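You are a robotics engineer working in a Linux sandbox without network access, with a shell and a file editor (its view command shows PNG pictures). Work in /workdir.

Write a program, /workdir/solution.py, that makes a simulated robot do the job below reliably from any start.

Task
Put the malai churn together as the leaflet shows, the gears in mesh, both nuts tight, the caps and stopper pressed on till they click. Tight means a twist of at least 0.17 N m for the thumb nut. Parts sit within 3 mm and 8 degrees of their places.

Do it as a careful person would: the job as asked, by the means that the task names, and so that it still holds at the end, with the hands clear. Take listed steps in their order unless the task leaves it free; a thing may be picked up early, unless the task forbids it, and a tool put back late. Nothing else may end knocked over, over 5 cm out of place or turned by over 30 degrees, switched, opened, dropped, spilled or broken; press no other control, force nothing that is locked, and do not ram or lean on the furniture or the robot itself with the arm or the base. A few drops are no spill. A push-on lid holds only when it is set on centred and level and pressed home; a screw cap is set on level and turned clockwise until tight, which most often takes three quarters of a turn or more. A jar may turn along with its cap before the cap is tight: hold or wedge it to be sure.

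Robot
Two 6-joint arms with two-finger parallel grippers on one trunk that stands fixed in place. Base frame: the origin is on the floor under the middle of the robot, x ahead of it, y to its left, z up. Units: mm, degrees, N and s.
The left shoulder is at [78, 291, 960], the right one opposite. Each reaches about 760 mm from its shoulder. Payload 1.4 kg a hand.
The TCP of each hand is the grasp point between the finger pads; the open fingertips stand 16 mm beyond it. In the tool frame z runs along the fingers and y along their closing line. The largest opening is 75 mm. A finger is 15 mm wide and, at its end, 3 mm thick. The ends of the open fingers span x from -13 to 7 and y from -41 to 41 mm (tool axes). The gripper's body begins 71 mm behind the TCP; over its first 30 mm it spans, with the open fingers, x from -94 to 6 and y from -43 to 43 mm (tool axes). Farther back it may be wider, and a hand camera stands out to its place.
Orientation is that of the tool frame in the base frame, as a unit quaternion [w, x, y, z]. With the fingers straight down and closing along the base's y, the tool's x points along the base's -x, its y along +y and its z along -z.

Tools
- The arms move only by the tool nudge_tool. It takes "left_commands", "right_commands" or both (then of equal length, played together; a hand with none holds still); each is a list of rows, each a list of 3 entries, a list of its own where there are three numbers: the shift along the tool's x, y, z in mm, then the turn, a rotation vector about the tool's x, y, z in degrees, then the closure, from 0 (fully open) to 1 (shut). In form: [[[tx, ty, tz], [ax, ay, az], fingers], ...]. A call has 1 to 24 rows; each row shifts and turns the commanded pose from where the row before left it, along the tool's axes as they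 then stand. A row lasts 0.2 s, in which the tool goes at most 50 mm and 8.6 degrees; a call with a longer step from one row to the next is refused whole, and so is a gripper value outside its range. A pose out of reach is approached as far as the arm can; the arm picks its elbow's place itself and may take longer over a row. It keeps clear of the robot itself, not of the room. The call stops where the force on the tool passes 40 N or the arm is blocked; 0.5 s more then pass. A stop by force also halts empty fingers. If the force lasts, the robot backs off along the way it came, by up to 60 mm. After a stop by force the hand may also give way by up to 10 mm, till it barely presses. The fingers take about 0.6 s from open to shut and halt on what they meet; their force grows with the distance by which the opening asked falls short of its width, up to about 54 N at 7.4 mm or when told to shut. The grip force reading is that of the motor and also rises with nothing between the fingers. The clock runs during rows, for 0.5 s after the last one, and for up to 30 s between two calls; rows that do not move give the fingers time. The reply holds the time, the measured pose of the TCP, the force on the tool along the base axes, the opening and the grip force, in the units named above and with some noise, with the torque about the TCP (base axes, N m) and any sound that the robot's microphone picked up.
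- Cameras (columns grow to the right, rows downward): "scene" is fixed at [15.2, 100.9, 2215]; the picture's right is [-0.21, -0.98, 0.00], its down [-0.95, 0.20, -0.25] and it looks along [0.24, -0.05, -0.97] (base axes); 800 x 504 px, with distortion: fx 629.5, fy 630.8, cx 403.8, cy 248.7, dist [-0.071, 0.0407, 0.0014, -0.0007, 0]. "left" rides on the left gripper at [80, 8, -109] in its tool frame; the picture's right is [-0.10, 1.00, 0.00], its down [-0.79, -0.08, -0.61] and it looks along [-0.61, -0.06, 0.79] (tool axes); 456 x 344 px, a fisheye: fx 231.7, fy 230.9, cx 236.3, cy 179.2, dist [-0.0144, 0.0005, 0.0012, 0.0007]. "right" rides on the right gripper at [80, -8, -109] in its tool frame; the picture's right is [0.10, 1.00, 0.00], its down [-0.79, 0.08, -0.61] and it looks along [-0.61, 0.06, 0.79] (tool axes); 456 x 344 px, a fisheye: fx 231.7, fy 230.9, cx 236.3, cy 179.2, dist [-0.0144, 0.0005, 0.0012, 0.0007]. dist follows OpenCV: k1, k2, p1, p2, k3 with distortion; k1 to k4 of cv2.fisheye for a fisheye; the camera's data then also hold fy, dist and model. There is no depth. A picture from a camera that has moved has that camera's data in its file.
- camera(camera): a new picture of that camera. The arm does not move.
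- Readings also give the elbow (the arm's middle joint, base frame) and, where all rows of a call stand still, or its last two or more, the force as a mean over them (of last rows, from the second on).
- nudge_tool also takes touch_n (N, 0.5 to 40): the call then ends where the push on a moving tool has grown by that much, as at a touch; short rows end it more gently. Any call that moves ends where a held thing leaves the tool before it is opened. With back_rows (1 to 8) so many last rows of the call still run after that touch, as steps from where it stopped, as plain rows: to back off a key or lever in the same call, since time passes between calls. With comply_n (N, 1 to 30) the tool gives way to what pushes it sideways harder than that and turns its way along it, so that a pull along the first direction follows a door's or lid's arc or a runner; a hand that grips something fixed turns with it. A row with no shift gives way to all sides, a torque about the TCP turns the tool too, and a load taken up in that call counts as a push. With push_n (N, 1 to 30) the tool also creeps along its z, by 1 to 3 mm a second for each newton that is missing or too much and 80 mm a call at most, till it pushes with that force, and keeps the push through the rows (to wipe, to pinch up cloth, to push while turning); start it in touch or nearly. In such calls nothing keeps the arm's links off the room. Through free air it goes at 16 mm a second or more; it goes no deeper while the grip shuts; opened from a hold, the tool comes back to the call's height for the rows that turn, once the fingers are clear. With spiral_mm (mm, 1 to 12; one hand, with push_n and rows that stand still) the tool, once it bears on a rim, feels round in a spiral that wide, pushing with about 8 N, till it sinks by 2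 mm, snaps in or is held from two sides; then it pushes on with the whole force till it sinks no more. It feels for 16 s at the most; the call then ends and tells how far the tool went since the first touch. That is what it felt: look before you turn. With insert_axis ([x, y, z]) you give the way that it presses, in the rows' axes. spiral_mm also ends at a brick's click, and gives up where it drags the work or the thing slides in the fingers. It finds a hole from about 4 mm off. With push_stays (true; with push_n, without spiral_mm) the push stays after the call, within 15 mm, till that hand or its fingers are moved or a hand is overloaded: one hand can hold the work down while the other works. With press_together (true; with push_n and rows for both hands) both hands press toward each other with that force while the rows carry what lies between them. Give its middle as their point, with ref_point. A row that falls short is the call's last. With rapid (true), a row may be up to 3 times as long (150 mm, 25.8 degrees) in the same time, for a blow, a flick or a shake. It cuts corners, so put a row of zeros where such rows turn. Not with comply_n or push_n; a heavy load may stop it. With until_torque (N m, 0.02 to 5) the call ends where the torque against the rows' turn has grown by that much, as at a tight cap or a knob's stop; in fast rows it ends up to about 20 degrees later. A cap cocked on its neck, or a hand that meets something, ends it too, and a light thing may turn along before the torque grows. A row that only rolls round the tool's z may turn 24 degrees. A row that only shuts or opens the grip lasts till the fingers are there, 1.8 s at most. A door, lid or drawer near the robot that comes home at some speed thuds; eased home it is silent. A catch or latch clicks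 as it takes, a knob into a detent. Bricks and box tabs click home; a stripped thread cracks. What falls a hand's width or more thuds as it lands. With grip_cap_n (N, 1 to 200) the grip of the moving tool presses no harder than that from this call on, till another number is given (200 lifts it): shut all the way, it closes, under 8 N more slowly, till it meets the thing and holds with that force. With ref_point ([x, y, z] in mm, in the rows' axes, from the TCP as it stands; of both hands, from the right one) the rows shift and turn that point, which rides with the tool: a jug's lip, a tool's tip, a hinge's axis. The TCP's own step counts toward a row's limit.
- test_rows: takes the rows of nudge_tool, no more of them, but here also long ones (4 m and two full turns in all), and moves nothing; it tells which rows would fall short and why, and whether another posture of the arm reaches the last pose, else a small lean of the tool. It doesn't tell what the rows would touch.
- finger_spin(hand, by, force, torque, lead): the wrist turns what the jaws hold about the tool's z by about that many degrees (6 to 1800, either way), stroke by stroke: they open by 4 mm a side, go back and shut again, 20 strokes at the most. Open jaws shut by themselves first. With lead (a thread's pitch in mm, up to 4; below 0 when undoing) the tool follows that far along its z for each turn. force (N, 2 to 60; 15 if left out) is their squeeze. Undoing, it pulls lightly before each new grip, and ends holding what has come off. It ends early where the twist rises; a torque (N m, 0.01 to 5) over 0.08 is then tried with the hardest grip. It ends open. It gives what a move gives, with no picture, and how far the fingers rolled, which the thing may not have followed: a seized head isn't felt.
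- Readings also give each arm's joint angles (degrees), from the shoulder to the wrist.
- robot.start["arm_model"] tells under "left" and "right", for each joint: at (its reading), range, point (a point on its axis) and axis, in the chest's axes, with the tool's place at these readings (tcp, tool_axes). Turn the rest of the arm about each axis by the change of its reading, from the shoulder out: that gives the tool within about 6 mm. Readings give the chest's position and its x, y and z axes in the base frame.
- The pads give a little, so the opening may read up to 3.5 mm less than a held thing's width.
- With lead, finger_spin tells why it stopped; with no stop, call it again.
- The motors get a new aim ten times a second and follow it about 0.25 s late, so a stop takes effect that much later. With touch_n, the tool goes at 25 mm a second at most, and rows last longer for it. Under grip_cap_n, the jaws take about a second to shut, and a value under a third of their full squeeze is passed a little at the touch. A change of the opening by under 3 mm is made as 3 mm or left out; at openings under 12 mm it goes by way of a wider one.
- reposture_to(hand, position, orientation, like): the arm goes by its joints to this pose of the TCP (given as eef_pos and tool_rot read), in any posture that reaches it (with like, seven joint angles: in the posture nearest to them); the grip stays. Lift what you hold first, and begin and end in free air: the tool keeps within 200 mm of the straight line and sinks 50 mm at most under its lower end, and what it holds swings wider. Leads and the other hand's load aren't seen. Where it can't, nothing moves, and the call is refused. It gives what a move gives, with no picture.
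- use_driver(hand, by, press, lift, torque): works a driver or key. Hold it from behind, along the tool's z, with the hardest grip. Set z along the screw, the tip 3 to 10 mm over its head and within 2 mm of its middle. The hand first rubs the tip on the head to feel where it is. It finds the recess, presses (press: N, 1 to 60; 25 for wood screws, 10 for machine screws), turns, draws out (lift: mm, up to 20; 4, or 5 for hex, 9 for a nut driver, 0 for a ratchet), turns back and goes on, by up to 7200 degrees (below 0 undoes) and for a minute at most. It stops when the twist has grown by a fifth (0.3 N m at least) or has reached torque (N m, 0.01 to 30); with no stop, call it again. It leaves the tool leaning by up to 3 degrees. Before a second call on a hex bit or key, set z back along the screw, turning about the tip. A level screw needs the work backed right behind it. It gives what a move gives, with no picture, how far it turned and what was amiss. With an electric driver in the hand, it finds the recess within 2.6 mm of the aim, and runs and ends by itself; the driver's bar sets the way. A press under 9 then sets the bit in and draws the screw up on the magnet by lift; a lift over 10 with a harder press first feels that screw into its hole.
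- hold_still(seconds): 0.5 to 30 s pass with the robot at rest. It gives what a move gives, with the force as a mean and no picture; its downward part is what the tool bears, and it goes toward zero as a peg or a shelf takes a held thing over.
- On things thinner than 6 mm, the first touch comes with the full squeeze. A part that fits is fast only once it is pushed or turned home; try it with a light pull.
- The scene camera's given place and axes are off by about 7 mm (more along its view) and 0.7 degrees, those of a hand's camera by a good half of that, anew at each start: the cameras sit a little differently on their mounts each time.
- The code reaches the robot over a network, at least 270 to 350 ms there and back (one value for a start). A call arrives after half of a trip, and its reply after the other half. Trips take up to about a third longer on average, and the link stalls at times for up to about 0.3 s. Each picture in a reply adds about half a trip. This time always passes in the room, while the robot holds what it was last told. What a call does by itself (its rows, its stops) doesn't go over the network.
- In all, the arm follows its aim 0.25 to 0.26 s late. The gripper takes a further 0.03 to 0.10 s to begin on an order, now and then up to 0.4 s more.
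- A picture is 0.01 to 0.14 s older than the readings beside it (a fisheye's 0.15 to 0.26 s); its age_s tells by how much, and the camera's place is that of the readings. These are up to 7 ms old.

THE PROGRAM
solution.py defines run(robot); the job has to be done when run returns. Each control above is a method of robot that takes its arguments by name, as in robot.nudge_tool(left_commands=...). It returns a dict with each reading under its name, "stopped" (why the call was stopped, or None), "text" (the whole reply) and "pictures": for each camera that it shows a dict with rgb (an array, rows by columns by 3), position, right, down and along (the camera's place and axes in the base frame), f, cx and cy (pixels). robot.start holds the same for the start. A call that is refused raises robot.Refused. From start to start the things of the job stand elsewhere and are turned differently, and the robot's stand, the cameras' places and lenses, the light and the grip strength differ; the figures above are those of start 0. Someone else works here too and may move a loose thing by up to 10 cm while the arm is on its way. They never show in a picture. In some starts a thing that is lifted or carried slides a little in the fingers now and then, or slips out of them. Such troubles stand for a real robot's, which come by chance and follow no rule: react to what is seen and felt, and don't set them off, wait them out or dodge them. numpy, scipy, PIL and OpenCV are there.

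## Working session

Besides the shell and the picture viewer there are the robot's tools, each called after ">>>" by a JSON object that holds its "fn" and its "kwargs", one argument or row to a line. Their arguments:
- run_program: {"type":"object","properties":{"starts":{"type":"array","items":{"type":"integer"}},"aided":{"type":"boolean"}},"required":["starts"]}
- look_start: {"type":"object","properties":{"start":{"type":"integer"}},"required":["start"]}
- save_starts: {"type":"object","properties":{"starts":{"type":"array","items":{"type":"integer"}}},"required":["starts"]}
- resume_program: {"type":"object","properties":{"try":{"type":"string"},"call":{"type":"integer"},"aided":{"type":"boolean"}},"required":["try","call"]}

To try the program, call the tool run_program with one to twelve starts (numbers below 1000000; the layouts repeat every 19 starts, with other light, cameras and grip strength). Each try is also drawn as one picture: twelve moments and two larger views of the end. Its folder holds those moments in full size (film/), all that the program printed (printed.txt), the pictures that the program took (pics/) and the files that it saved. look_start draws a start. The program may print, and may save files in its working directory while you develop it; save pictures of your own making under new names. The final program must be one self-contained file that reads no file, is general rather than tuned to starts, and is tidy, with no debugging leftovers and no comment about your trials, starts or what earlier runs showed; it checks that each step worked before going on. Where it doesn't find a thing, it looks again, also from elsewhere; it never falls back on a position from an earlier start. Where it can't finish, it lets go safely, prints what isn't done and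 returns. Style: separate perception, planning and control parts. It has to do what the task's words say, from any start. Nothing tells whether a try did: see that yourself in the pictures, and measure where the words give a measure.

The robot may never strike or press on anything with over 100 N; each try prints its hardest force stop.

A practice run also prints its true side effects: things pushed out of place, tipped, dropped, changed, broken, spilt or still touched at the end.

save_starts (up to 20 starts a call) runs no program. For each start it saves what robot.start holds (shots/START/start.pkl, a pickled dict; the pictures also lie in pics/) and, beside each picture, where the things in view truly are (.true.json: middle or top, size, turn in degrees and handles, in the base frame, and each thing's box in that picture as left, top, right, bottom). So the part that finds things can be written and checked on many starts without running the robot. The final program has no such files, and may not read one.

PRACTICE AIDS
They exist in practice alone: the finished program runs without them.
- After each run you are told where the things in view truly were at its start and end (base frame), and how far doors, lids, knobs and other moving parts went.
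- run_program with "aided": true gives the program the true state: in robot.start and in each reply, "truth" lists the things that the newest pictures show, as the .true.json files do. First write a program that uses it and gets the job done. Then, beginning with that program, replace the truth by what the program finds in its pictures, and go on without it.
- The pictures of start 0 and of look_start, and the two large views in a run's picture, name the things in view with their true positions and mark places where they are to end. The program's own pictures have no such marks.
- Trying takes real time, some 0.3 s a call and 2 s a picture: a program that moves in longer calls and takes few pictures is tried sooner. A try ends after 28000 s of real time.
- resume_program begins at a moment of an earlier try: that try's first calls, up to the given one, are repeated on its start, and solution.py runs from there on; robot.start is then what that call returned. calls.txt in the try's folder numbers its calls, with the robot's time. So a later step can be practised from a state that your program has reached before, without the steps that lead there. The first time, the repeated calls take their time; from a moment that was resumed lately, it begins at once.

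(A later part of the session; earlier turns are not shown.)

```bash
cd /workdir && cat src/g_control.py
```

```text
# ======================================================================================================
# Control
# ======================================================================================================

class Trouble(Exception):
    """A step did not go as planned; the job looks again and tries anew."""


class Halted(Trouble):
    """A move ended early."""


class Friction:
    """Learns by how many degrees each joint's aim must lead it to make it move, up or down, under a given load."""

    USUAL = np.array([[0.43, 0, 0, 0], [0.34, 0.15, -0.03, 0], [0.86, 0.04, 0.02, -0.28], [1.1, 0.27, -0.08, 0],
                      [0.99, 0.38, -0.19, 0], [0.9, 0, 0, 0]])

    def __init__(self):
        self.terms = self.USUAL.copy()
        self.doubt = np.tile(np.diag(np.array([0.12, 0.015, 0.015, 0.1]) ** 2), (6, 1, 1))

    @staticmethod
    def features(way, load):
        return np.c_[way, way * np.abs(load), load, np.ones(6)]

    def lead(self, way, load):
        """The way is 1 or -1 for a joint that is to move, and 0 for one that is to rest without strain."""
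        return (self.terms * self.features(way, load)).sum(1)

    def learn(self, way, load, lead):
        misses = np.clip(lead - self.lead(way, load), -0.5, 0.5)
        for j, f in enumerate(self.features(way, load)):
            if way[j]:
                self.doubt[j, 3, 3] += 0.02 ** 2
                gain = self.doubt[j] @ f / (f @ self.doubt[j] @ f + 0.17 ** 2)
                self.terms[j] += gain * misses[j]
                self.doubt[j] -= np.outer(gain, f @ self.doubt[j])


def row_count(A, B, shift=45.0, turn=8.0):
    x = difference(B, A)
    return max(np.linalg.norm(x[:3]) / shift, np.linalg.norm(x[3:]) / turn)


class Arm:
    """One arm: its joints as read (q), its joints as last told (aim), and ways to move it in spite of friction."""

    STIFFNESS = np.radians([80.0, 80.0, 80.0, 4.7, 4.7, 4.4])  # N m a degree
    WINDUP = np.array([0.18, 0.07, 0.04, 0.13, 0.17, 0.08])  # how far a moving link trails its motor
    BREAKAWAY = np.array([1.6, 1.6, 1.2])  # about how hard a tap must be to stir each joint of the wrist
    MOST_ROWS = 150  # the aim is set anew after so many rows, whose small errors add up

    def __init__(self, rig, hand, start):
        self.rig, self.hand = rig, hand
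        self.kin = Kinematics(start["arm_model"][hand], np.round(start["chest position"], -1))
        self.friction = Friction()
        self.read(start)
        self.aim, self.closure = self.reading.copy(), 0.0
        self.q, self.way = self.reading.copy(), np.zeros(6)
        self.held, self.burden = None, 0.0
        self.white = self.cast = None
        self.home = self.station(260, 335, 1000, 10, 0)
        self.breakaway, self.rows = self.BREAKAWAY.copy(), 0
        self.mount = inv(self.kin.nominal(self.reading)) @ camera_pose(start["pictures"][hand])

    # --- readings ---

    def read(self, reply):
        """Takes the joint angles, made finer by the tool's pose, which is given with more digits."""
        q = np.array(reply[self.hand + "_joint angles"])[REAL_JOINTS]
        T = pose(reply[self.hand + "_eef_pos"], Rotation.from_quat(np.roll(reply[self.hand + "_tool_rot"], -1)).as_matrix())
        weights = 1 / np.array([0.06, 0.06, 0.06, 0.05, 0.05, 0.05])
        A = np.vstack([self.kin.jacobian(q) * weights[:, None], np.eye(6) / 0.035])
        misfit = np.concatenate([difference(T, self.kin.nominal(q)) * weights, np.zeros(6)])
        self.reading = q + np.linalg.lstsq(A, misfit, rcond=None)[0]
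        self.width = reply[self.hand + "_width"]
        self.force = np.array(reply.get(self.hand + "_mean force", reply[self.hand + "_ft_force"]))
        self.twist = reply[self.hand + "_wrist_torque"][2]

    def settle_reading(self):
        """The motors run ahead of the links by their backlash and wind-up."""
        strain = self.aim - self.reading
        self.q = self.reading - np.array([0, 0.06, 0.04, 0.12, 0.16, 0.1]) * strain
        self.q[0] -= 0.18 * math.tanh(strain[0] / 0.12)

    @property
    def T(self):
        return self.kin.fk(self.q)

    def balls(self, q):
        return np.vstack([carried(self.kin.fk(q), hand_balls(self.width)), *self.kin.link_balls(q)])

    def station(self, x, y, z, yaw, outward):
        """The posture for a pose of the tool on the arm's own side of the robot."""
        side = 1 if self.hand == "left" else -1
        return self.kin.ik(pose([x, side * y, z], rot(EZ * side * yaw) @ rot(-EY * outward) @ DOWN), 1.0)

    def strain_for(self, q, force, point=(0, 0, 0)):
        """How far the aim must lead the joints for a point of the tool to exert a force."""
        return np.degrees(self.kin.jacobian(q, point)[:3].T @ force) / 1000 / self.STIFFNESS

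    def lead(self, q, way):
        lead = self.friction.lead(way, self.kin.gravity(q))
        return lead + self.strain_for(q, EZ * self.burden, self.held.T[:3, 3]) if self.burden else lead

    # --- moves ---

    def send(self, aims, strict=False, **options):
        """Plays the aims, one a row. Unless strict, an aim may be out of reach: it often lies well beyond the arm."""
        rows, ends, last = [], [], self.aim
        for aim in aims:
            count = max(1, math.ceil(row_count(self.kin.nominal(last), self.kin.nominal(aim), 48.0, 8.3)))
            ends += [last + (aim - last) * k / count for k in range(1, count + 1)]
            last = aim
        poses = [self.kin.nominal(q) for q in [self.aim] + ends]
        for A, B in zip(poses, poses[1:]):
            step = inv(A) @ B
            rows.append([step[:3, 3].tolist(), rotvec(step[:3, :3]).tolist(), self.closure])
        self.rows += len(rows)
        for k in range(0, len(rows), 24):
            self.aim = ends[k:k + 24][-1]
            try:
                reply = self.rig.call("nudge_tool", **{self.hand + "_commands": rows[k:k + 24]}, **options)
                stopped, short = reply["stopped"], "out of reach" in reply["text"]
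                if short: log('   SHORT', reply["text"][max(0, reply["text"].index("out of reach") - 100):][:260])  #D
            except self.rig.robot.Refused as refusal:
                stopped, short = str(refusal), True
            if stopped or short:
                self.regain()
                if stopped or strict:
                    raise Halted(f"the {self.hand} arm fell short: {stopped or 'out of reach'}")
                return

    def regain(self):
        """Sets the aim anew where the arm is; after a call that ended early, it is not known for either arm."""
        self.aim = self.reading + self.lead(self.q, np.zeros(6))
        self.rows, self.rig.other(self).rows = 0, math.inf
        before = self.reading  #D
        T = self.kin.nominal(self.aim)
        orientation = np.roll(Rotation.from_matrix(T[:3, :3]).as_quat(), 1)
        try:
            self.rig.call("reposture_to", hand=self.hand, position=T[:3, 3].tolist(), orientation=orientation.tolist(),
                          like=np.insert(self.aim, 2, 0).tolist())
            log(' regained', self.reading - before)  #D
        except self.rig.robot.Refused:
            log('REFUSED')  #D
            self.settle_reading()

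    def refresh(self):
        if self.rows > self.MOST_ROWS:
            self.regain()

    def follow(self, *legs, pace=1.0, free=True, **options):
        """Moves along each leg (a list of postures), easing in and out; pace is a share of the top speed."""
        aims, way, last = [], np.zeros(6), self.q
        for leg in legs:
            leg = np.array([last, *leg])
            poses = [self.kin.nominal(q) for q in leg]
            marks = np.cumsum([0] + [row_count(A, B, 40 * pace, 7.2 * pace) + 1e-6 for A, B in zip(poses, poses[1:])])
            count = math.ceil(marks[-1] + min(4.0, 1.5 + 2 * math.sqrt(marks[-1])))
            speeds = np.minimum(np.minimum(np.arange(1, count + 1) / 2, (np.arange(count, 0, -1) / 4) ** 1.5), 1)
            stops = np.cumsum(speeds) / speeds.sum() * marks[-1]
            if aims and len(aims) + count > 22:
                self.send(aims, True, **options)
                aims = []
            for q in np.array([np.interp(stops, marks, column) for column in leg.T]).T:
                way = np.clip(way + 10 * (q - last), -1, 1)
                aims.append(q + self.lead(q, way) + self.WINDUP * way)
                last = q
        self.way = way
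        self.send(aims + aims[-1:], True, **options)
        if free and not self.held:
            moved = np.abs(leg[-1] - leg[len(leg) // 2 - 1]) > 1.5
            self.friction.learn(way * (np.abs(way) == 1) * moved, self.kin.gravity(last), self.aim - self.reading)

    def resting_aim(self):
        """An aim under which no joint creeps: the wrist slack, the other joints half strained."""
        return self.reading + self.lead(self.q, self.way * [0.55, 0.15, 0.0, 0, 0, 0])

    def relax(self):
        self.send([self.resting_aim()])

    def trim(self, point, goal, within, turn=0.0, turn_within=math.inf):
        """Taps the wrist till a point of the tool is plumb over the goal and the tool has turned by turn degrees."""
        start, blocked = self.T, 0
        for _ in range(7):
            miss, left = (goal - apply(self.T, point))[:2], turn - difference(self.T, start)[5]
            if blocked == 2 or np.linalg.norm(miss) < within and abs(left) < turn_within:
                break
            left *= abs(left) > turn_within / 2
            J = self.kin.jacobian(self.q, point)[[0, 1, 5], 3:]
            steps = np.linalg.solve(J, [*miss, left])
            way = np.sign(steps) * (np.abs(steps) * np.maximum(np.linalg.norm(J[:2], axis=0), 0.5) > 0.5 * within)
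            rest, before = self.resting_aim(), self.q
            tap = way * (self.breakaway + np.minimum(np.abs(steps), 1.5) / 0.45)
            self.send([rest + [0, 0, 0, *tap], rest + [0, 0, 0, *(way * np.abs(steps) / 2)]])
            done = (self.q - before)[3:]
            log('   trim', miss, steps, done, (self.q - before)[:3], self.breakaway)  #D
            blocked += np.abs(steps).max() > 1.1 and np.abs(done).max() < 0.15
            lack = np.clip(way * (steps - done), -0.3, 0.25 * (np.abs(steps) < 0.8))
            self.breakaway = np.clip(self.breakaway + lack, self.BREAKAWAY - 0.5, self.BREAKAWAY + 0.8)

    def drift(self, point):
        """How a point of the tool goes for each millimetre of a dip."""
        way = self.kin.jacobian(self.q, point)[:3, 1]
        return way / -way[2]

    def dip(self, depth, point=(0, 0, 0)):
        """Lowers the tool by the shoulder alone, which keeps what has been trimmed. Returns how far it sank."""
        height = apply(self.T, point)[2]
        self.way[1] = 1.0
        rest, aim = self.resting_aim(), self.resting_aim()
        aim[1] = self.reading[1] + self.lead(self.q, self.way)[1] - depth / self.kin.jacobian(self.q, point)[2, 1]
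        count = 2 + math.ceil(depth / 3)
        self.send([rest + (aim - rest) * (1 - (1 - k / count) ** 1.6) for k in range(1, count + 1)])
        return height - apply(self.T, point)[2]

    def press(self, force):
        """Presses down with a force that grows slowly, and eases off again."""
        rest = self.reading + self.lead(self.q, np.zeros(6))
        pressing = self.reading + self.lead(self.q, np.array([0, 1, 1, 0, 0, 0])) + self.strain_for(self.q, -EZ * force)
        self.send([rest + (pressing - rest) * min(k / 8, 1) for k in range(1, 10)])
        log('   press', force, self.force, self.T[:3, 3], '%.1f' % lean(self.T), self.width)  #D
        self.way = np.zeros(6)
        aim, rest = self.aim, self.resting_aim()
        self.send([aim + (rest - aim) * k / 4 for k in range(1, 5)])

    def wiggle(self, point, radius, twist):
        """Stirs a point of the tool round by the wrist and twists the tool to and fro, while the arm bears down."""
        J, rest = self.kin.jacobian(self.q, point)[[0, 1, 5], 3:], self.aim
        aims = []
        for a in np.radians(np.arange(0, 630, 45)):
            steps = np.linalg.solve(J, [radius * math.cos(a), radius * math.sin(a), twist * math.sin(a * 4 / 7)])
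            aims.append(rest + [0, 0, 0, *(steps + 1.1 * np.tanh(steps / 0.15))])
        self.send(aims + [rest])

    def wring(self, point, twist):
        """Turns the tool clockwise about a point of it, harder and harder, till that twist is felt or it has turned far.

        Returns the twist felt, and how far it turned."""
        start, felt = self.T @ pose(point), [0.0]
        for strain in np.repeat([0.1, 0.15, 0.2, 0.25, 0.3, 0.35, 0.4], 2):
            turned = -difference(self.T, start)[5]
            q = self.kin.ik(nudged(start, np.array([0, 0, 0, 0, 0, -turned - 1])) @ pose(-point), 0.0)
            dragged = level_distance(apply(self.T, point), start[:3, 3]) > 7
            if q is None or turned > 30 or dragged or np.mean(felt[-2:]) >= twist:
                break
            way = np.clip(5 * (q - self.q), -1, 1) * [1, 0.5, 0.5, 0, 0, 0] + [0, 0, 0, 0, 0, 1]
            aim = np.append(q[:5], self.reading[5] + strain / self.STIFFNESS[5]) + self.lead(q, way)
            self.send([(aim + self.aim) / 2, aim, aim, aim])
            felt.append(self.twist)
            log('   wring %.2f turned %.1f felt %.2f' % (strain, turned, self.twist), self.width, apply(self.T, point) - start[:3, 3])  #D
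        return np.convolve(felt, [0.5, 0.5]).max(), -difference(self.T, start)[5]

    def open_to(self, width):
        self.closure = float(np.clip(1 - width / OPEN, 0, 1))
        self.send([self.aim])

    def shut(self, force=200):
        self.closure = 1.0
        self.send([self.aim], grip_cap_n=force)

    def grips(self, width):
        """Whether the fingers are shut on something that wide."""
        return self.closure == 1.0 and width - min(4.5, 0.5 * width) < self.width < width + 2.5

    def look(self):
        picture, other = self.rig.call("camera", camera=self.hand)["pictures"][self.hand], self.rig.other(self)
        return View(picture, self, other.balls(other.q))


class Rig:
    """The robot: both arms, kept up to date from each reply."""

    def __init__(self, robot):
        self.robot, self.clicks = robot, 0
        self.arms = [Arm(self, hand, robot.start) for hand in HANDS]

    def other(self, arm):
        return self.arms[1 - self.arms.index(arm)]

    def call(self, name, **arguments):
        reply = getattr(self.robot, name)(**arguments)
        self.clicks += any(sound in str(reply.get("heard")) for sound in ("snap", "click"))
        if name != "camera":
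            if "heard" in reply["text"] or reply["stopped"]: log('   !!', reply["stopped"], reply.get("heard"))  #D
            for arm in self.arms:
                arm.read(reply)
                arm.settle_reading()
        return reply


class Mover:
    """Moves the arms along free ways; only one of them is away from its resting place at a time."""

    def __init__(self, rig, world):
        self.rig, self.world = rig, world

    def travel(self, arm, q, **options):
        if q is None:
            raise Trouble(f"that is out of the {arm.hand} arm's reach")
        if q is not arm.home:
            self.park(self.rig.other(arm))
        planner = Planner(self.world, arm)
        legs = planner.route(arm.q, q, **options) or planner.detour(arm.q, q)
        if legs is None:
            raise Trouble(f"there is no free way for the {arm.hand} arm")
        arm.refresh()
        arm.follow(*legs)

    def travel_to(self, arm, T, **options):
        self.travel(arm, arm.kin.ik(T, 0.0), **options)

    def park(self, arm):
        if np.abs(arm.q - arm.home).max() > 4:
            self.travel(arm, arm.home)

    def glide(self, arm, T, pace=0.5, free=True, **options):
        leg = Planner(self.world, arm).straight(arm.T, T)
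        if leg is None:
            raise Trouble(f"the {arm.hand} arm cannot go straight on")
        arm.follow(leg, pace=pace, free=free, **options)

    def rise(self, arm, by):
        leg = Planner(self.world, arm).raised(arm.q, arm.T[2, 3] + by)
        if leg:
            arm.follow(leg, pace=0.5, free=False)

    def lower(self, arm, T):
        """Goes down to T in stages, so that the force stays low if the part sticks."""
        for _ in range(8):
            above = arm.T[2, 3] - T[2, 3]
            self.glide(arm, shifted(T, EZ * max(0.0, above - 24)), 0.3, False)
            sank = above - (arm.T[2, 3] - T[2, 3])
            log(' lower %.1f %.1f' % (above, sank), arm.force)  #D
            if above <= 24 or sank < 12:
                break
```

```bash
cd /workdir && sed -n 1,360p src/h_job.py
```

```text
# ======================================================================================================
# The job: finding things
# ======================================================================================================

class Scout:
    """Looks round with the hand cameras, and keeps the world up to date."""

    STATIONS = [(300, 310, 965, 0, -8), (370, 330, 960, 40, 5), (300, 320, 965, 90, -5), (400, 300, 960, -25, 15),
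                (330, 170, 965, -20, -6), (400, 130, 965, -85, 5), (270, 90, 975, -50, 10), (290, 250, 965, -100, -12)]

    def __init__(self, mover):
        self.mover, self.world, self.arms, self.album = mover, mover.world, mover.rig.arms, []

    def survey(self):
        """Pictures of the whole table, from well above all that stands on it; each further survey is from other places."""
        views, spread = [], np.array([25, 25, 0, 15, 4]) * bool(self.album)
        for arm in self.arms:
            self.mover.park(arm)
        for arm in self.arms:
            arm.refresh()
            for q in itertools.starmap(arm.station, self.STATIONS + spread * self.world.chance.uniform(-1, 1, (8, 5))):
                if q is not None:
                    arm.follow([q])
                    views.append(arm.look().past_cargo())
            arm.follow([arm.home])
        return views

    def find_mounts(self):
        """Finds how the cameras sit on the hands, from the fingers in their pictures."""
        for arm in self.arms:
            arm.follow([arm.home])
        for arm in self.arms:
            arm.follow([arm.station(330, 300, 960, 0, 10)])
            views = []
            for width in (20, 48, OPEN):
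                arm.open_to(width)
                views.append(arm.look())
            arm.mount, borne = find_mount(views, arm.mount)
            log('mount', borne)  #D
            arm.follow([arm.home])
            if borne < 0.4:
                raise Trouble(f"the {arm.hand} camera does not show the fingers")

    def get_bearings(self):
        """Finds the arms' errors, the boards, the table's edges, the leaflet and the pot. Returns the pot."""
        world = self.world
        self.album = views = self.survey()
        own = {arm: [view for view in views if view.arm is arm] for arm in self.arms}
        for arm in self.arms:
            arm.cast = colour_cast(own[arm])
        boards = [find_board(own[arm], side) for arm, side in zip(self.arms, (1, -1))]
        calibrate(self.arms, views, boards, boards, (25, 18, 12, 8, 5, 3, 3, 2, 2))
        borne = min(support(board, views) for board in boards)
        for arm in self.arms:
            arm.white = table_colour(own[arm], boards)
        score, pot = find_pot(views, (180, -300), (700, 300))
        if borne < 0.35 or score < 0.3:
            raise Trouble("the boards and the pot are not to be seen")
        world.boards, world.parts = boards, [pot]
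        world.front, world.wall = find_table_edges(views, boards)
        world.fixtures.append(find_leaflet(views, boards))
        log('bearings %.2f %.2f' % (borne, score), truth(pot), world.front, world.wall)  #D
        return pot

    def spot_spindle(self, views):
        score, spindle, holder = find_spindle(views, self.world.boards)
        log('spindle %.2f' % score, truth(spindle))  #D
        if score > 0.3:
            self.world.parts += [body for body in (spindle, holder) if not self.world.named(body.name)]

    def take_stock(self):
        """Finds the parts in the first pictures; one that is missed now is sought when its turn comes."""
        views = self.album
        self.spot_spindle(views)
        for name in KINDS:
            with contextlib.suppress(Trouble):
                self.search(name, views)

    def look_at(self, point, size):
        """Pictures of all within size of a point, from three sides."""
        arm = min(self.arms, key=lambda arm: level_distance(point, arm.kin.foot))
        outward, views = heading(point - arm.kin.foot), []
        for swerve in (55, 0, -55) if arm.q[5] < 0 else (-55, 0, 55):
            q = Planner(self.world, arm).viewpoint(point, size, outward + swerve)
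            if q is not None:
                self.mover.travel(arm, q)
                views.append(arm.look())
        if len(self.album) < 60 and views:
            self.album = self.album + views
            calibrate(self.arms, self.album, self.world.boards, self.world.boards, (3, 2))
        return views

    def wanting(self, name):
        """How many of the named parts are still to be found."""
        return sum(place.name == name for place in LEAFLET_STEPS) - len(self.world.named(name))

    def examine(self, name, spot):
        """Looks closely at a spot where the named part may be, and notes what is there."""
        views = self.look_at(spot, SOLIDS[name].radius + 5)
        names = next((pair for pair in LOOKALIKES if name in pair), [name])
        score, part = strongest(recognise(other, spot, views, self.world) for other in names) if views else (0, None)
        log('examine', name, spot[:2], '%.2f' % score, part and (part.name, 'tilt %.0f' % tilt(part.T), bool(part.flat), truth(part)), [int(np.linalg.norm(v.T[:3, 3] - spot)) for v in views])  #D
        enough = max(0.25, 0.33 - 0.035 * self.world.setbacks) if part and part.name == name else 0.33
        if score > enough and all(np.linalg.norm(part.middle - other.middle) > 14 for other in self.world.parts):
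            self.world.parts.append(part)

    def search(self, name, views, tries=3, by_colour=True):
        """Examines what may be the named part in the views, till there are as many as the leaflet shows."""
        tried, tries = [], tries + self.wanting(name)
        while self.wanting(name) > 0 and len(tried) < tries:
            spots = sightings(views, self.world, name if by_colour else None)
            spot = next((spot for spot in spots if all(level_distance(spot, old) > 20 for old in tried)), None)
            if spot is None:
                break
            tried.append(spot)
            self.examine(name, centred(spot, nearest(views, spot, 4), name) if by_colour else spot)

    def find_again(self, part, nearby=False):
        """Seeks a part round about where it was and on that very spot, there first if it is thought to be nearby."""
        self.world.parts.remove(part)
        spot = np.array([*part.middle[:2], BOARD_TOP + 5])
        wanting = self.wanting(part.name)
        if part.name == "spindle":
            return
        ways = [lambda: self.search(part.name, self.look_at(spot, 110), 1), lambda: self.examine(part.name, spot)]
        for way in ways[::-1] if nearby else ways:
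            if self.wanting(part.name) == wanting:
                way()

    def find_anywhere(self, name):
        """Seeks a part on the whole table: from high up, then by outline alone, then from nearer."""
        views = self.survey()
        if name == "spindle":
            self.spot_spindle(views)
            return
        self.search(name, views)
        self.search(name, views, by_colour=False)
        for board, x, y in itertools.product(self.world.boards, (-110, 110), (-100, 100)):
            if self.wanting(name) > 0:
                self.search(name, self.look_at(apply(board.T, [x, y, 15]), 110), 1)

    def inspect(self, churn):
        """Fits the churn anew to pictures of it from three sides."""
        churn.views = []
        if not any([churn.see(view) for view in self.look_at(apply(churn["pot"].T, EZ * RIM), 50)]):
            self.find_churn(churn)

    def find_churn(self, churn):
        middle = churn["pot"].middle[:2]
        score, found = find_pot(self.survey(), middle - 200, middle + 200, churn["lid"] is not None)
        log('FOUND CHURN %.2f' % score, truth(found))  #D
        if score > 0.25:
            churn.relocate(found)


# ======================================================================================================
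# The job: handling things
# ======================================================================================================

class Missing(Trouble):
    """A part is not where it was thought to be."""

    def __init__(self, part):
        super().__init__(f"the {part.name} is not where it was")
        self.part = part


class Misfit(Trouble):
    """A part does not go into its place."""


class Handler:
    """Takes parts and puts them down, watching all the while."""

    def __init__(self, mover):
        self.mover, self.world = mover, mover.world

    def confirm(self, part, view):
        """Fits a part that is about to be taken to a picture from just above it."""
        before, others = part.T, self.world.near(part)
        spread = [3, 3, 0.3, 0.3, 0.3, 5] if part.flat else [3, 3, 0.5, 1.5, 1.5, 2]
        stayed, moved = part.at(before), part.at(before)
        slide(moved, [view], others, lattice(7))
        rated = [(fit(twin, [view], information(spread) + spin_lock(part), others),
                  likeness(twin, [view], []) if part.name in KINDS else 0.33, twin) for twin in (stayed, moved)]
        borne, alike, twin = max(rated, key=lambda rating: rating[0] + rating[1] / 2)
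        log('confirm', part.name, 'borne %.2f alike %.2f' % (borne, alike), difference(twin.T, before), truth(twin))  #D
        if max(borne, alike) < 0.45 and (min(borne, alike / 2) < 0.12 or borne + alike < 0.55):
            raise Missing(part)
        part.T = twin.T

    def watch(self, arm):
        """Checks the part in the hand and how it sits there. Returns the picture."""
        if not arm.grips(arm.held.grip.width):
            raise Trouble(f"the {arm.held.body.name} has slipped")
        view = arm.look()
        see_held(view)
        return view.past_cargo()

    def come_down(self, arm, point, goal, slack):
        """Brings a point of the tool, which is a little over the goal, down to within slack of it."""
        high = lambda: apply(arm.T, point)[2] - goal[2]
        arm.relax()
        arm.trim(point, goal - arm.drift(point) * max(high() - slack / 2, 0), 1.0)
        for attempt in range(3):
            if high() <= slack or arm.dip(high() - slack / 2 + 0.4 * attempt, point) < 0.1 and attempt:
                break

    def pick(self, arm, part, grip):
        mover, T = self.mover, part.T @ grip.T
        mover.travel_to(arm, backed(T, 30))
        arm.open_to(grip.width + 12)
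        self.confirm(part, arm.look())
        T, point = part.T @ grip.T, apply(inv(grip.T), grip.pinch)
        mover.glide(arm, shifted(T, EZ * 4))
        log(' at', difference(arm.T, T), 'lean %.0f' % lean(T), arm.hand, arm.q.round())  #D
        self.come_down(arm, point, apply(T, point), grip.slack)
        guess = inv(arm.T) @ part.T
        arm.shut()
        log(' closed', difference(arm.T, T), arm.width, grip.width)  #D
        if not arm.grips(grip.width):
            arm.open_to(grip.width + 12)
            self.withdraw(arm)
            raise Missing(part)
        arm.held = Held(part, grip, shifted(guess, -EY * apply(guess, grip.pinch)[1]))
        if see_taken(arm.look()) < 0.25 and part.solid.radius > 30:
            self.let_go(arm, 12)
            self.withdraw(arm)
            raise Missing(part)
        arm.burden = WEIGHTS.get(part.name, 0.0)
        mover.rise(arm, 35)

    def let_go(self, arm, gap=8.0):
        held, arm.burden = arm.held, 0.0
        arm.relax()
        held.body.T, arm.held = arm.T @ held.T, None
        arm.open_to(held.grip.width + gap)

    def withdraw(self, arm):
        """Draws the open hand back; where one finger is under the part, it does so level at first."""
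        if abs(arm.T[2, 1]) > 0.45:
            self.mover.glide(arm, shifted(arm.T, 24 * unit(arm.T[:3, 2] * [-1, -1, 0]) + EZ), 0.2, False)
        self.mover.glide(arm, backed(arm.T, 30), 0.3, False)

    def put_down(self, arm, T):
        """Puts the part in the hand down at the pose T, or as near to that as its place in the hand allows."""
        mover, held = self.mover, arm.held
        high = lambda tool: held.body_at(tool).bottom - held.body.at(T).bottom
        tool = T @ held.grip.T
        mover.travel_to(arm, backed(tool, 30), cruise=TABLE + 25 if held.body.name == "pot" else CRUISE)
        self.watch(arm)
        if Planner(self.world, arm).rate(T @ inv(held.T), 8 * EZ, 2.0) is not None:
            tool = T @ inv(held.T)
        mover.glide(arm, shifted(tool, EZ * (8 - high(tool))), free=False)
        arm.burden = 0.0
        mover.glide(arm, shifted(tool, EZ * (-1 - high(tool))), 0.3, False)
        for _ in range(3):
            above = high(arm.T)
            log(' put high %.1f' % above, difference(arm.T @ held.T, T), 'lean %.0f' % lean(arm.T), arm.force)  #D
            if above < 1.0 or arm.dip(above + 1) < 0.3 and above < 3:
                break
        self.let_go(arm, 12 if held.body.name == "pot" else 8)
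        self.withdraw(arm)

    def drag(self, arm, part, start, end):
        """Sets the shut fingertips on a part's top, and draws it along the ground."""
        thought = part.middle
        self.mover.travel_to(arm, backed(start, 30))
        arm.open_to(0)
        self.confirm(part, arm.look())
        start = shifted(start, part.middle - thought)
        self.mover.glide(arm, shifted(start, EZ * 4))
        self.come_down(arm, TIPS, apply(start, TIPS), 0.5)
        touch = apply(arm.T, TIPS)
        high = touch[2] - apply(start, TIPS)[2]
        log(' drag from', touch - apply(start, TIPS), arm.force)  #D
        if high < 3.5:
            self.mover.glide(arm, shifted(end, high * EZ), 0.15, False, push_n=4)
            part.T = shifted(part.T, (apply(arm.T, TIPS) - touch) * [1, 1, 0])
            log(' drag to', apply(arm.T, TIPS) - apply(end, TIPS), arm.force, truth(part))  #D
        self.mover.rise(arm, 30)
        arm.regain()
        self.world.setbacks += 1

    def unload(self, arm):
        """Empties the hand after a mishap. Tells whether the part was still in it."""
        held = arm.held
        arm.shut()
        if arm.grips(held.grip.width):
            self.mover.rise(arm, 30)
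            self.put_down(arm, held.origin)
            return True
        self.let_go(arm)
        self.mover.rise(arm, 40)
        return False


class Fitter:
    """Fits parts to the churn."""

    def __init__(self, handler, scout, churn):
        self.handler, self.scout, self.churn = handler, scout, churn
        self.mover, self.world, self.rig = handler.mover, handler.world, handler.mover.rig
        self.unsure = set()

    def approach(self, arm, place, yaw):
        """Brings the part over its place, and makes sure that the churn is still there."""
        for _ in range(3):
            self.mover.travel_to(arm, self.churn.hover(place, yaw) @ inv(arm.held.T))
            if self.churn.see(self.handler.watch(arm)):
                return
            self.scout.find_churn(self.churn)
        raise Trouble("the churn is not to be seen")

    def aim_at(self, arm, place, k, yaw):
        """Hovers over a mouth, and trims till the part is in line with it."""
        churn, within = self.churn, place.mouths[k][2] * (1 if place.mouths[k] is place.mouths[-1] else 1.5)
        turn_within = math.inf if place.yaws is ANY_YAW else 0.5 if place.name == "lid" else 2.0
        self.mover.glide(arm, churn.mouth(place, k, yaw, 6) @ inv(arm.held.T), free=False)
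        arm.relax()
        for attempt in range(5):
            churn.see(self.handler.watch(arm))
            point, mouth, now = arm.held.T[:3, 3], churn.mouth(place, k, yaw), arm.T @ arm.held.T
            goal, turn = mouth[:3, 3] - arm.drift(point) * (now[2, 3] - mouth[2, 3]), difference(mouth, now)[5]
            log(' hover gap %.1f' % (now[2, 3] - mouth[2, 3]), 'miss', (goal - now[:3, 3])[:2], 'turn', difference(mouth, now)[3:])  #D
            if level_distance(goal, now[:3, 3]) < within and abs(turn) < turn_within or attempt == 4:
                break
            arm.trim(point, goal, 0.7 * within, turn, 0.8 * turn_within)

    def enter(self, arm, place, k, yaw):
        """Gets the part started into or onto a mouth. Tells whether that worked."""
        self.aim_at(arm, place, k, yaw)
        point, mouth = arm.held.T[:3, 3], self.churn.mouth(place, k, yaw)
        depth = lambda: mouth[2, 3] - apply(arm.T, point)[2]
        enough = min(5.0, mouth[2, 3] - self.churn.seat(place, yaw, place.drop)[2, 3] - 2.5)
        for more in (2, 4, 7, 10):
            arm.dip(enough + more - depth(), point)
            log(' dip to %.1f of %.1f' % (depth(), enough), arm.force)  #D
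            if depth() >= enough:
                return True
        arm.look()  #D
        for radius in (1.0, 2.0):
            arm.wiggle(point, radius, radius * (1 if place.name == "lid" else 7))
            log(' wiggled to %.1f of %.1f' % (depth(), enough), arm.force)  #D
            if depth() >= enough:
                return True
        return place.home == "click" and depth() > 1.5

    def press_home(self, arm, high, clicks):
        """Presses harder and harder till a click is heard or, if none is due, till the part is down."""
        for force in (8, 14, 20, 26):
            if self.rig.clicks > clicks if clicks is not None else force > 14 and high() < 1.5:
                break
            arm.press(force)
            log(' PRESSED %.1f' % high(), arm.force)  #D

    def insert(self, arm, place, yaw):
        """Takes the part from over its place down to its seat. Tells whether it got there."""
        seat, clicks = lambda above=0.0: self.churn.seat(place, yaw, place.drop + above), self.rig.clicks
        high = lambda: (arm.T @ arm.held.T)[2, 3] - seat()[2, 3]
```

```bash
cd /workdir && sed -n 361,700p src/h_job.py; cat build.sh; cat dev/harness.py dev/ck.py
```

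```text
        if not all(self.enter(arm, place, k, yaw) for k in range(len(place.mouths))):
            return self.rig.clicks > clicks
        for attempt in range(3):
            if high() > 2.5:
                self.mover.lower(arm, seat(-2) @ inv(arm.held.T))
            log(' DOWN', difference(arm.T @ arm.held.T, seat()), arm.force)  #D
            if high() < 3.5 or place.pressed or attempt == 2:
                break
            arm.look()  #D
            arm.wiggle(arm.held.T[:3, 3], 1.0, 2 if place.name == "lid" else 14)
        if place.pressed:
            self.press_home(arm, high, clicks if place.home == "click" else None)
        return self.rig.clicks > clicks or high() < (6 if place.home == "click" else 3.5)

    def mount(self, arm, part, grip, place, yaw):
        """Takes a part to its place, lets it go there and has a look at it."""
        churn, clicks = self.churn, self.rig.clicks
        self.handler.pick(arm, part, grip)
        for _ in range(3):
            self.approach(arm, place, yaw)
            if self.insert(arm, place, yaw):
                break
            arm.look()  #D
            churn.views = churn.views[:1] if part.name == "lid" else []
            self.mover.rise(arm, churn.hover(place, yaw)[2, 3] - (arm.T @ arm.held.T)[2, 3])
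        else:
            raise Misfit(f"the {part.name} does not go into its place")
        self.handler.let_go(arm)
        part.T = churn.seat(place, yaw, place.drop if place.home == "screw" else 0.0)
        churn.add(part, place)
        self.unsure.add(part)
        self.mover.rise(arm, churn.hover(place, yaw)[2, 3] - part.T[2, 3] - 5)
        view = arm.look()
        in_sight = churn.see(view)
        seated, raised, _ = churn.check(part, place, [view])
        if self.rig.clicks > clicks if place.home == "click" else in_sight and seated > max(0.28, raised - 0.1):
            self.unsure.remove(part)
        if part.name == "crank":
            churn.refit(part, [view], information([0.3, 0.3, 0.3, 0.3, 0.3, 4]), reaches=(4, 3, 2, 2))
        log('PLACED', part.name, 'UNSURE' * (part in self.unsure), truth(part))  #D

    def find_astray(self, part, place):
        """Looks closely at a part in its place. Returns it as it lies if it is not down on its seat."""
        seated, raised, twin = self.churn.check(part, place, self.scout.look_at(part.middle, part.solid.radius + 5))
        if max(seated, raised) < 0.15 and part.middle[2] > TABLE + RIM:
            self.churn.remove(place)
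            raise Missing(part)
        x = difference(twin.T, part.T)
        if place.home == "screw" and tilt(twin.T) < 6 and twin.T[2, 3] < self.churn.seat(place, 0, place.drop + 3.5)[2, 3]:
            return None
        return twin if raised > max(0.3, seated + 0.08) and (x[2] > 2.5 or np.linalg.norm(x[3:]) > 6) else None

    def reclaim(self, place):
        """Looks whether a lost part has fallen into its place. Tells whether it has."""
        yaw = self.churn.yaws(place)[0]
        part = Body(place.name, SOLIDS[place.name], self.churn.seat(place, yaw, place.drop * (place.home == "screw")))
        views = self.scout.look_at(part.middle, part.solid.radius + 5)
        seated, raised, twin = self.churn.check(part, place, views)
        score, body = strongest([(seated, part), (raised, twin)])
        found = score > 0.3 and (place.name not in KINDS or likeness(body, views, self.churn.parts) > 0.4)
        if found:
            self.world.parts.append(part)
            self.churn.add(part, place)
            self.unsure.add(part)
        return found

    def push(self, part, place):
        """Presses on a part's top with the fingertips, astride the spindle if that runs through it. Tells whether it clicked."""
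        plan = strongest((*placing, arm) for arm in self.rig.arms
                         for placing in placings(self.world, arm, part, self.churn, place))
        if plan is None:
            raise Trouble(f"neither arm can press the {part.name} home")
        _, grip, yaw, arm = plan
        clicks, R = self.rig.clicks, (self.churn.seat(place, yaw) @ grip.T)[:3, :3]
        top = lambda above: apply(part.T, EZ * (part.solid.high[2] - 1 + above))
        self.mover.travel_to(arm, pose(top(45) - R @ TIPS, R))
        arm.open_to(13 * (place.home == "push"))
        self.churn.see(arm.look())
        self.mover.glide(arm, pose(top(12) - R @ TIPS, R))
        self.handler.come_down(arm, TIPS, top(0), 1.0)
        for force in (14, 22, 30):
            if self.rig.clicks == clicks:
                arm.press(force)
        self.mover.rise(arm, 45)
        log('PUSHED', self.rig.clicks > clicks, truth(part))  #D
        return self.rig.clicks > clicks

    def make_sure(self, part, place):
        """Presses a doubtful part home if it is one for that, and takes it off the churn's list if it still is not."""
        astray = self.find_astray(part, place)
        if place.pressed and (tilt(astray.T) < 8 if astray else place.home == "click"):
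            astray = None if self.push(part, place) else self.find_astray(part, place)
        self.unsure.remove(part)
        if astray:
            self.churn.remove(place)
            part.T, part.flat = astray.T, False
            raise Trouble(f"the {part.name} is not down in its place")

    def finish(self, place):
        part = self.churn.filled[place]
        if part in self.unsure:
            self.make_sure(part, place)
        if place.home == "screw":
            self.screw(part, place)

    def take_nut(self, arm, nut, skip, force):
        """Winds the open hand back round a nut on its stud, and grips it. Returns the postures that turn it from there."""
        self.churn.see(arm.look())
        point = apply(nut.T, NUT_PINCH)
        stroke = Planner(self.world, arm, NUT_OPENING, [nut]).stroke(point)
        if len(stroke) < 5:
            raise Trouble("there is no room to turn the nut")
        now = int(np.argmin([abs(q[5] - arm.q[5]) for q in stroke]))
        first = min(skip, len(stroke) - 5)
        arm.follow(stroke[first:now + 1][::-1] or stroke[now:first + 1], free=False)
        self.handler.come_down(arm, PAD, point, 1.5)
        arm.shut(force)
        log(' shut', apply(arm.T, PAD) - point, arm.width, truth(nut))  #D
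        if not arm.grips(UPRIGHT_GRIPS["nut"][0].width):
            arm.open_to(NUT_OPENING)
            self.unsure.add(nut)
            raise Trouble("the nut is not where it was on its stud")
        return stroke[first + 1:]

    def run_down(self, arm, stroke, high, idle):
        """Turns a nut lightly, piece by piece, and notes the twist in idle. Returns how far, and whether it met its seat."""
        start, before = apply(arm.T, PAD), arm.q[5]
        piece, most_drift = (11, 6.0) if high else (4, 4.5)
        for k in range(0, len(stroke), piece):
            try:
                arm.follow(stroke[k:k + piece], free=False)
            except Halted:
                return arm.q[5] - before, True
            drift = level_distance(apply(arm.T, PAD), start)
            log('  turned j6 %.0f drift %.1f twist %.2f' % (arm.q[5], drift, arm.twist), arm.width)  #D
            if drift > most_drift or len(idle) > 3 and arm.twist > np.median(idle) + 0.08:
                return arm.q[5] - before, True
            idle.append(arm.twist)
        return arm.q[5] - before, False

    def screw(self, nut, place):
        """Runs a nut down its stud, stroke by stroke, and tightens it."""
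        churn, mover = self.churn, self.mover
        strokes = [(arm, Planner(self.world, arm, NUT_OPENING, [nut]).stroke(apply(nut.T, NUT_PINCH))) for arm in self.rig.arms[::-1]]
        arm, stroke = max(strokes, key=lambda option: min(len(option[1]), 14))
        if not stroke:
            raise Trouble("neither arm can turn the nut")
        nearest_posture = min(stroke, key=lambda q: abs(q[5] - arm.q[5]))
        mover.travel_to(arm, shifted(arm.kin.fk(nearest_posture), 24 * EZ))
        arm.open_to(NUT_OPENING)
        if not churn.see(arm.look()):
            raise Missing(churn["pot"])
        height, idle, seated = (nut.T[2, 3] - churn.seat(place, 0)[2, 3]), [], False
        while height > -4:
            if seated:
                self.take_nut(arm, nut, 6, 200)
                rest, before = np.median(idle or [0.12]), apply(arm.T, PAD)
                twist, turned = arm.wring(PAD, rest + 1.5 * TIGHT)
                churn.follow_nut(arm.look(), before, apply(arm.T, PAD), turned)
                tight, seated = twist >= rest + 1.25 * TIGHT, twist >= rest + 0.5 * TIGHT
                log('WRUNG %.2f over %.2f, turned %.0f, height %.1f' % (twist, rest, turned, height))  #D
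            else:
                stroke = self.take_nut(arm, nut, 0, 15)
                (turned, seated), tight = self.run_down(arm, stroke, height > 1.8, idle), False
            arm.relax()
            arm.open_to(NUT_OPENING)
            arm.refresh()
            height -= max(turned, 60) / 360 * PITCH
            nut.T = churn.seat(place, 0, 0.0 if tight else max(height, 0.0))
            if tight:
                break
        mover.rise(arm, 35)
        churn.see(arm.look())
        log('SCREWED', tight, truth(nut))  #D
        if not tight:
            self.unsure.add(nut)
            raise Trouble("the nut does not come tight")


# ======================================================================================================
# The job: the leaflet's steps
# ======================================================================================================

MISHAPS = Trouble, ValueError  # the latter comes from a fit that has too little to go on


class Job:
    def __init__(self, robot):
        self.rig, self.world = Rig(robot), World()
        self.mover = Mover(self.rig, self.world)
        self.scout, self.handler = Scout(self.mover), Handler(self.mover)
        self.churn = self.fitter = self.doubtful = None
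        self.misfit, self.pot_moves = False, 0

    def begin(self):
        """Finds what is on the table. Tells whether that worked."""
        for _ in range(3):
            try:
                self.scout.find_mounts()
                self.churn = Churn(self.scout.get_bearings())
                self.fitter = Fitter(self.handler, self.scout, self.churn)
                self.scout.take_stock()
                return True
            except MISHAPS as trouble:
                print("While looking round:", trouble)
        return False

    def arms_for(self, part):
        return sorted(self.rig.arms, key=lambda arm: level_distance(part.middle, arm.kin.foot))

    def bring_pot(self):
        """Moves the empty pot within easy reach of both arms, if it is not."""
        pot = self.churn["pot"]
        plan = plan_pot(self.world, self.rig.arms, pot)
        log('POT', pot.T[:3, 3], plan and (plan[1].hand, plan[3][:3, 3]))  #D
        if plan:
            _, arm, grip, T = plan
            self.pot_moves += 1
            self.handler.pick(arm, pot, grip)
            self.handler.put_down(arm, T)
            self.churn.views = []
            if not self.churn.see(arm.look()):
                raise Missing(pot)

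    def restage(self, parts, place):
        """Puts one of the parts down anew, so that it can be taken to its place. Tells whether there was a way to."""
        takers = ((arm, [grip for _, grip, _ in placings(self.world, arm, parts[0], self.churn, place)])
                  for arm in self.arms_for(parts[0]))
        taker, grips = next(((arm, grips) for arm, grips in takers if grips), (None, None))
        if taker is None:
            raise Trouble(f"neither arm reaches the {place.name}'s place")
        ways = [(plan_upright, 0.0), (plan_upright, 1.5), (plan_sideways, 0.0), (plan_askew, 0.5), (plan_upright, 3.0),
                (plan_sideways, 2.5), (plan_askew, 2.5)]
        for (planning, graze), part in itertools.product(ways, parts):
            for arm in self.arms_for(part):
                plans = planning(self.world, arm, part, taker, graze)
                if plans:
                    _, grip, T = handiest(plans, self.world, taker, part, list(dict.fromkeys(grips)))
                    log('RESTAGE', part.name, 'tilt %.0f -> %.0f' % (tilt(part.T), tilt(T)), 'score %.1f' % plans[0][0], T[:3, 3], 'cost %.1f graze %.1f' % (grip.cost, graze))  #D
                    self.handler.pick(arm, part, grip)
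                    self.handler.put_down(arm, T)
                    self.scout.find_again(part, True)
                    return True
        return False

    def draw_out(self, part):
        """Drags a part that no grip gets at to where one does."""
        for arm in self.arms_for(part):
            plan = plan_drag(self.world, arm, part)
            if plan:
                log('RESTAGE by dragging', part.name, plan[0], (plan[2] - plan[1])[:3, 3], 'lean %.0f' % lean(plan[1]))  #D
                self.handler.drag(arm, part, *plan[1:])
                self.scout.find_again(part, True)
                return
        self.doubtful = part
        raise Trouble(f"there is no way to take the {part.name} to its place")

    def advance(self, place):
        """Does the next thing toward filling a place."""
        parts = [part for part in self.world.named(place.name) if part not in self.churn.parts]
        if not parts:
            if not self.fitter.reclaim(place):
                self.world.setbacks += 1
                self.scout.find_anywhere(place.name)
            return
        parts.sort(key=lambda part: tilt(part.T))
        for part in parts:
            for arm in self.arms_for(part):
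                plan = plan_mount(self.world, arm, part, self.churn, place)
                if plan:
                    log('MOUNT', arm.hand, 'score %.1f lean %.0f' % (plan[0], lean(plan[1].T)))  #D
                    self.fitter.mount(arm, part, plan[1], place, plan[2])
                    return
        if not self.restage(parts, place):
            self.draw_out(parts[0])

    def recover(self):
        """Empties the hands after a mishap, and finds again what is in doubt."""
        nearby = False
        for arm in self.rig.arms:
            if arm.held:
                self.doubtful = arm.held.body
                nearby = self.handler.unload(arm)
        part, self.doubtful = self.doubtful, None
        if part is self.churn["pot"]:
            self.scout.find_churn(self.churn)
        elif part in self.world.parts:
            self.scout.find_again(part, nearby)
        if self.misfit:
            self.misfit = False
            self.scout.inspect(self.churn)

    def do(self, place):
        """Fills a place. Tells whether that worked."""
        log('=====', place.name, ck(self))  #D
        self.world.setbacks = 0
        for _ in range(12):
            try:
                self.recover()
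                if not self.churn.filled and self.pot_moves < 3:
                    self.bring_pot()
                if place not in self.churn.filled:
                    self.advance(place)
                if place in self.churn.filled:
                    self.fitter.finish(place)
                    return True
            except MISHAPS as trouble:
                if not isinstance(trouble, Trouble): log('EXCEPTION', traceback.format_exc())  #D
                self.world.setbacks += 1
                self.misfit |= isinstance(trouble, Misfit)
                if isinstance(trouble, Missing):
                    self.doubtful = trouble.part
                log('TROUBLE', trouble, ck(self))  #D
        return False

    def leave(self):
        """Puts down what is still held, and takes the hands clear."""
        for arm, _ in itertools.product(self.rig.arms, range(3)):
            try:
                if arm.held:
                    self.handler.unload(arm)
                self.mover.park(arm)
            except MISHAPS as trouble:
                print("While leaving:", trouble)


def run(robot):
    job, steps = Job(robot), list(LEAFLET_STEPS)
    try:
        if job.begin():
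            while steps and job.do(steps[0]):
                steps.pop(0)
    finally:
        job.leave()
        print("Not fitted: " + ", ".join(place.name for place in steps) if steps else "The churn is put together.")
#!/bin/sh
# build.sh -> final program;  build.sh dev/x.py [more] -> dev program with harness
cd /workdir
if [ -z "$1" ]; then cat src/*.py | grep -v '#D$' > solution.py; else cat src/*.py dev/ck.py "$@" dev/harness.py > solution.py; fi
python3 -m py_compile solution.py
# ---- dev harness ----
import pickle, time, traceback, os, sys
cv2.setNumThreads(1)
np.set_printoptions(precision=2, suppress=True, linewidth=170)
CALLS, LOOKS, NOTES, TAG = [], [], [], [None]
LOGF = open('log.txt', 'w')
TROUBLES, T0, OVER = [], time.time(), []
class Enough(BaseException): pass
def log(*a):
    print(f'[{len(CALLS)} {time.process_time():.0f}s]', *a, *([f'wall {time.time() - T0:.0f}'] if a[0] == '=====' else []), file=LOGF, flush=True)
    if a[0] == '=====': TROUBLES.append(0)
    if a[0] in ('TROUBLE', 'RESTAGE'): TROUBLES.append(TROUBLES.pop() + (1 if a[0] == 'TROUBLE' else 0.5) if TROUBLES else 1)
    if (TROUBLES and TROUBLES[-1] >= 5 or len(CALLS) > 2300) and not OVER: OVER.append(1); raise Enough()
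class Logged:
    def __init__(s, robot): s.robot = robot; s.start = robot.start; s.Refused = robot.Refused; s.truth = {}; s.note(robot.start)
    def note(s, r):
        seen = {}
        for t in r.get('truth') or []: seen.setdefault(t['name'], []).append(t)
        s.truth.update(seen)
    def __getattr__(s, name):
        def f(**kw):
            r = getattr(s.robot, name)(**kw); s.note(r)
            k = {a: b for a, b in r.items() if a != 'pictures' and (a != 'text' or r['stopped'] or 'heard' in b or name not in ('nudge_tool', 'camera'))}
            k['pictures'] = {c: {a: b for a, b in p.items() if a != 'rgb'} for c, p in (r.get('pictures') or {}).items()}
            CALLS.append((name, kw, k)); return r
        return f
_look = Arm.look
def look(self):
    v = _look(self); v.call = len(CALLS); v.index = len(LOOKS)
    LOOKS.append(dict(call=len(CALLS), hand=self.hand, q=v.q, width=v.width, strangers=v.strangers[v.strangers[:, 3] > 8].astype(np.float32), tag=TAG[0], by=sys._getframe(1).f_code.co_name, held=self.held and (self.held.body.name, self.held.T.copy()), white=self.white, errors=self.kin.errors.copy(), mount=self.mount.copy(), strain=self.aim - self.reading))
    return v
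Arm.look = look
_learn = Friction.learn
def learn(self, way, load, lead):
    NOTES.append(('friction', id(self), way.copy(), load.copy(), lead.copy(), self.lead(way, load))); _learn(self, way, load, lead)
Friction.learn = learn
SENDS = []
_send = Arm.send
def send(self, aims, *a, **o):
    rec = dict(hand=self.hand, by=sys._getframe(1).f_code.co_name, call=len(CALLS), aim0=self.aim.copy(), r0=self.reading.copy(), q0=self.q.copy(), aims=np.array(aims), way=self.way.copy(),
               held=self.held.body.name if self.held else None, burden=self.burden, terms=self.friction.terms.copy(), goal=sys._getframe(1).f_locals.get('last'), load=self.kin.gravity(self.q))
    try: return _send(self, aims, *a, **o)
    finally: rec.update(r1=self.reading.copy(), q1=self.q.copy(), load1=self.kin.gravity(self.q), force=self.force.copy()); SENDS.append(rec)
Arm.send = send
AB = {'churn pot':'pot','churn spindle':'spindle','churn paddle':'paddle','paddle spacer':'spacer','churn lid':'lid','brass bush':'bush','small gear':'gear','thrust ring':'ring','crank gear':'crank','axle cap':'axle cap','spindle cap':'spindle cap','filler stopper':'stopper','thumb nut':'nut'}
ROBOT = [None]
def truth(part):
    ts = [t for k, v in ROBOT[0].truth.items() if AB.get(k) == part.name for t in v]
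    if not ts: return ''
    t = min(ts, key=lambda t: np.linalg.norm(part.middle - t['centre']))
    return 'TRUE %s yaw %d tilt %d err %s' % (t['centre'], t['yaw'], t.get('tilt', 0), (part.middle - t['centre']).round(1))
def ck(job):
    save_ck(job, f'ck_{len(CALLS)}.pkl'); return f'ck_{len(CALLS)} rss {resource.getrusage(0).ru_maxrss // 1024}'
import resource
_run = run
HIT = set()
def _line(code, n):
    if code.co_filename == run.__code__.co_filename: HIT.add((code.co_qualname, n))
    return sys.monitoring.DISABLE
def run(robot):
    try: sys.monitoring.use_tool_id(3, 'cov'); sys.monitoring.register_callback(3, sys.monitoring.events.LINE, _line); sys.monitoring.set_events(3, sys.monitoring.events.LINE)
    except Exception as e: print('no cov', e)
    lg = ROBOT[0] = Logged(robot)
    try: _run(lg)
    except Enough: print('ENOUGH', len(CALLS))
    except Exception: TROUBLES.clear(); log(traceback.format_exc()); print(traceback.format_exc()[-150:])
    finally:
        pickle.dump(HIT, open('cov.pkl', 'wb'))
        st = {a: b for a, b in robot.start.items() if a != 'pictures'}
        st['pictures'] = {c: {a: b for a, b in p.items() if a != 'rgb'} for c, p in (robot.start.get('pictures') or {}).items()}
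        pickle.dump(dict(start=st, calls=CALLS, looks=LOOKS, notes=NOTES, sends=SENDS), open('log.pkl', 'wb'))
# ---- checkpoints ----
import pickle, zlib, io, os, glob
def picture_file(d, v):
    fs = sorted((f for f in glob.glob(getattr(v, 'folder', d) + '/pics/*.png') if not f.split('/')[-1].startswith('000')), key=lambda f: int(f.split('/')[-1].split('_')[0]))
    v.folder = getattr(v, 'folder', d); return fs[v.index]
def _named():
    d = {('S', k): v for k, v in SOLIDS.items()}; d.update({('S', 'SLAB'): SLAB, ('S', 'BOARD'): BOARD, ('S', 'LEAFLET'): LEAFLET})
    d.update({('P', k): v for k, v in enumerate(LEAFLET_STEPS)})
    d.update({('C', k): v for k, v in globals().items() if isinstance(v, type) and v.__module__ == Body.__module__})
    return d
def _new(c): return c.__new__(c)
def save_ck(obj, path):
    ids = {id(v): k for k, v in _named().items()}; ids[id(_new)] = ('F', '_new')
    class P(pickle.Pickler):
        def persistent_id(s, o):
            if type(o).__name__ in ('Logged', 'FakeRobot'): return ('R', 0)
            return ids.get(id(o))
        def reducer_override(s, o):
            if id(type(o)) in ids and not isinstance(o, (type, Exception)):
                st = dict(o.__dict__)
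                if isinstance(o, View): st['light'] = None
                return _new, (type(o),), st
            return NotImplemented
    f = io.BytesIO(); P(f).dump(obj); open(path, 'wb').write(zlib.compress(f.getvalue(), 1))
def load_ck(path, robot=None):
    d = _named(); d[('R', 0)] = robot; made = []
    def new(c): o = c.__new__(c); made.append(o); return o
    d[('F', '_new')] = new
    class U(pickle.Unpickler):
        def persistent_load(s, k): return d[tuple(k)]
    obj = U(io.BytesIO(zlib.decompress(open(path, 'rb').read()))).load()
    for o in made:
        if isinstance(o, View): o.rgb = cv2.imread(picture_file(os.path.dirname(path), o))[..., ::-1].copy(); o.light = cv2.GaussianBlur(LINEAR[o.rgb], (0, 0), 0.6)
    return obj
```

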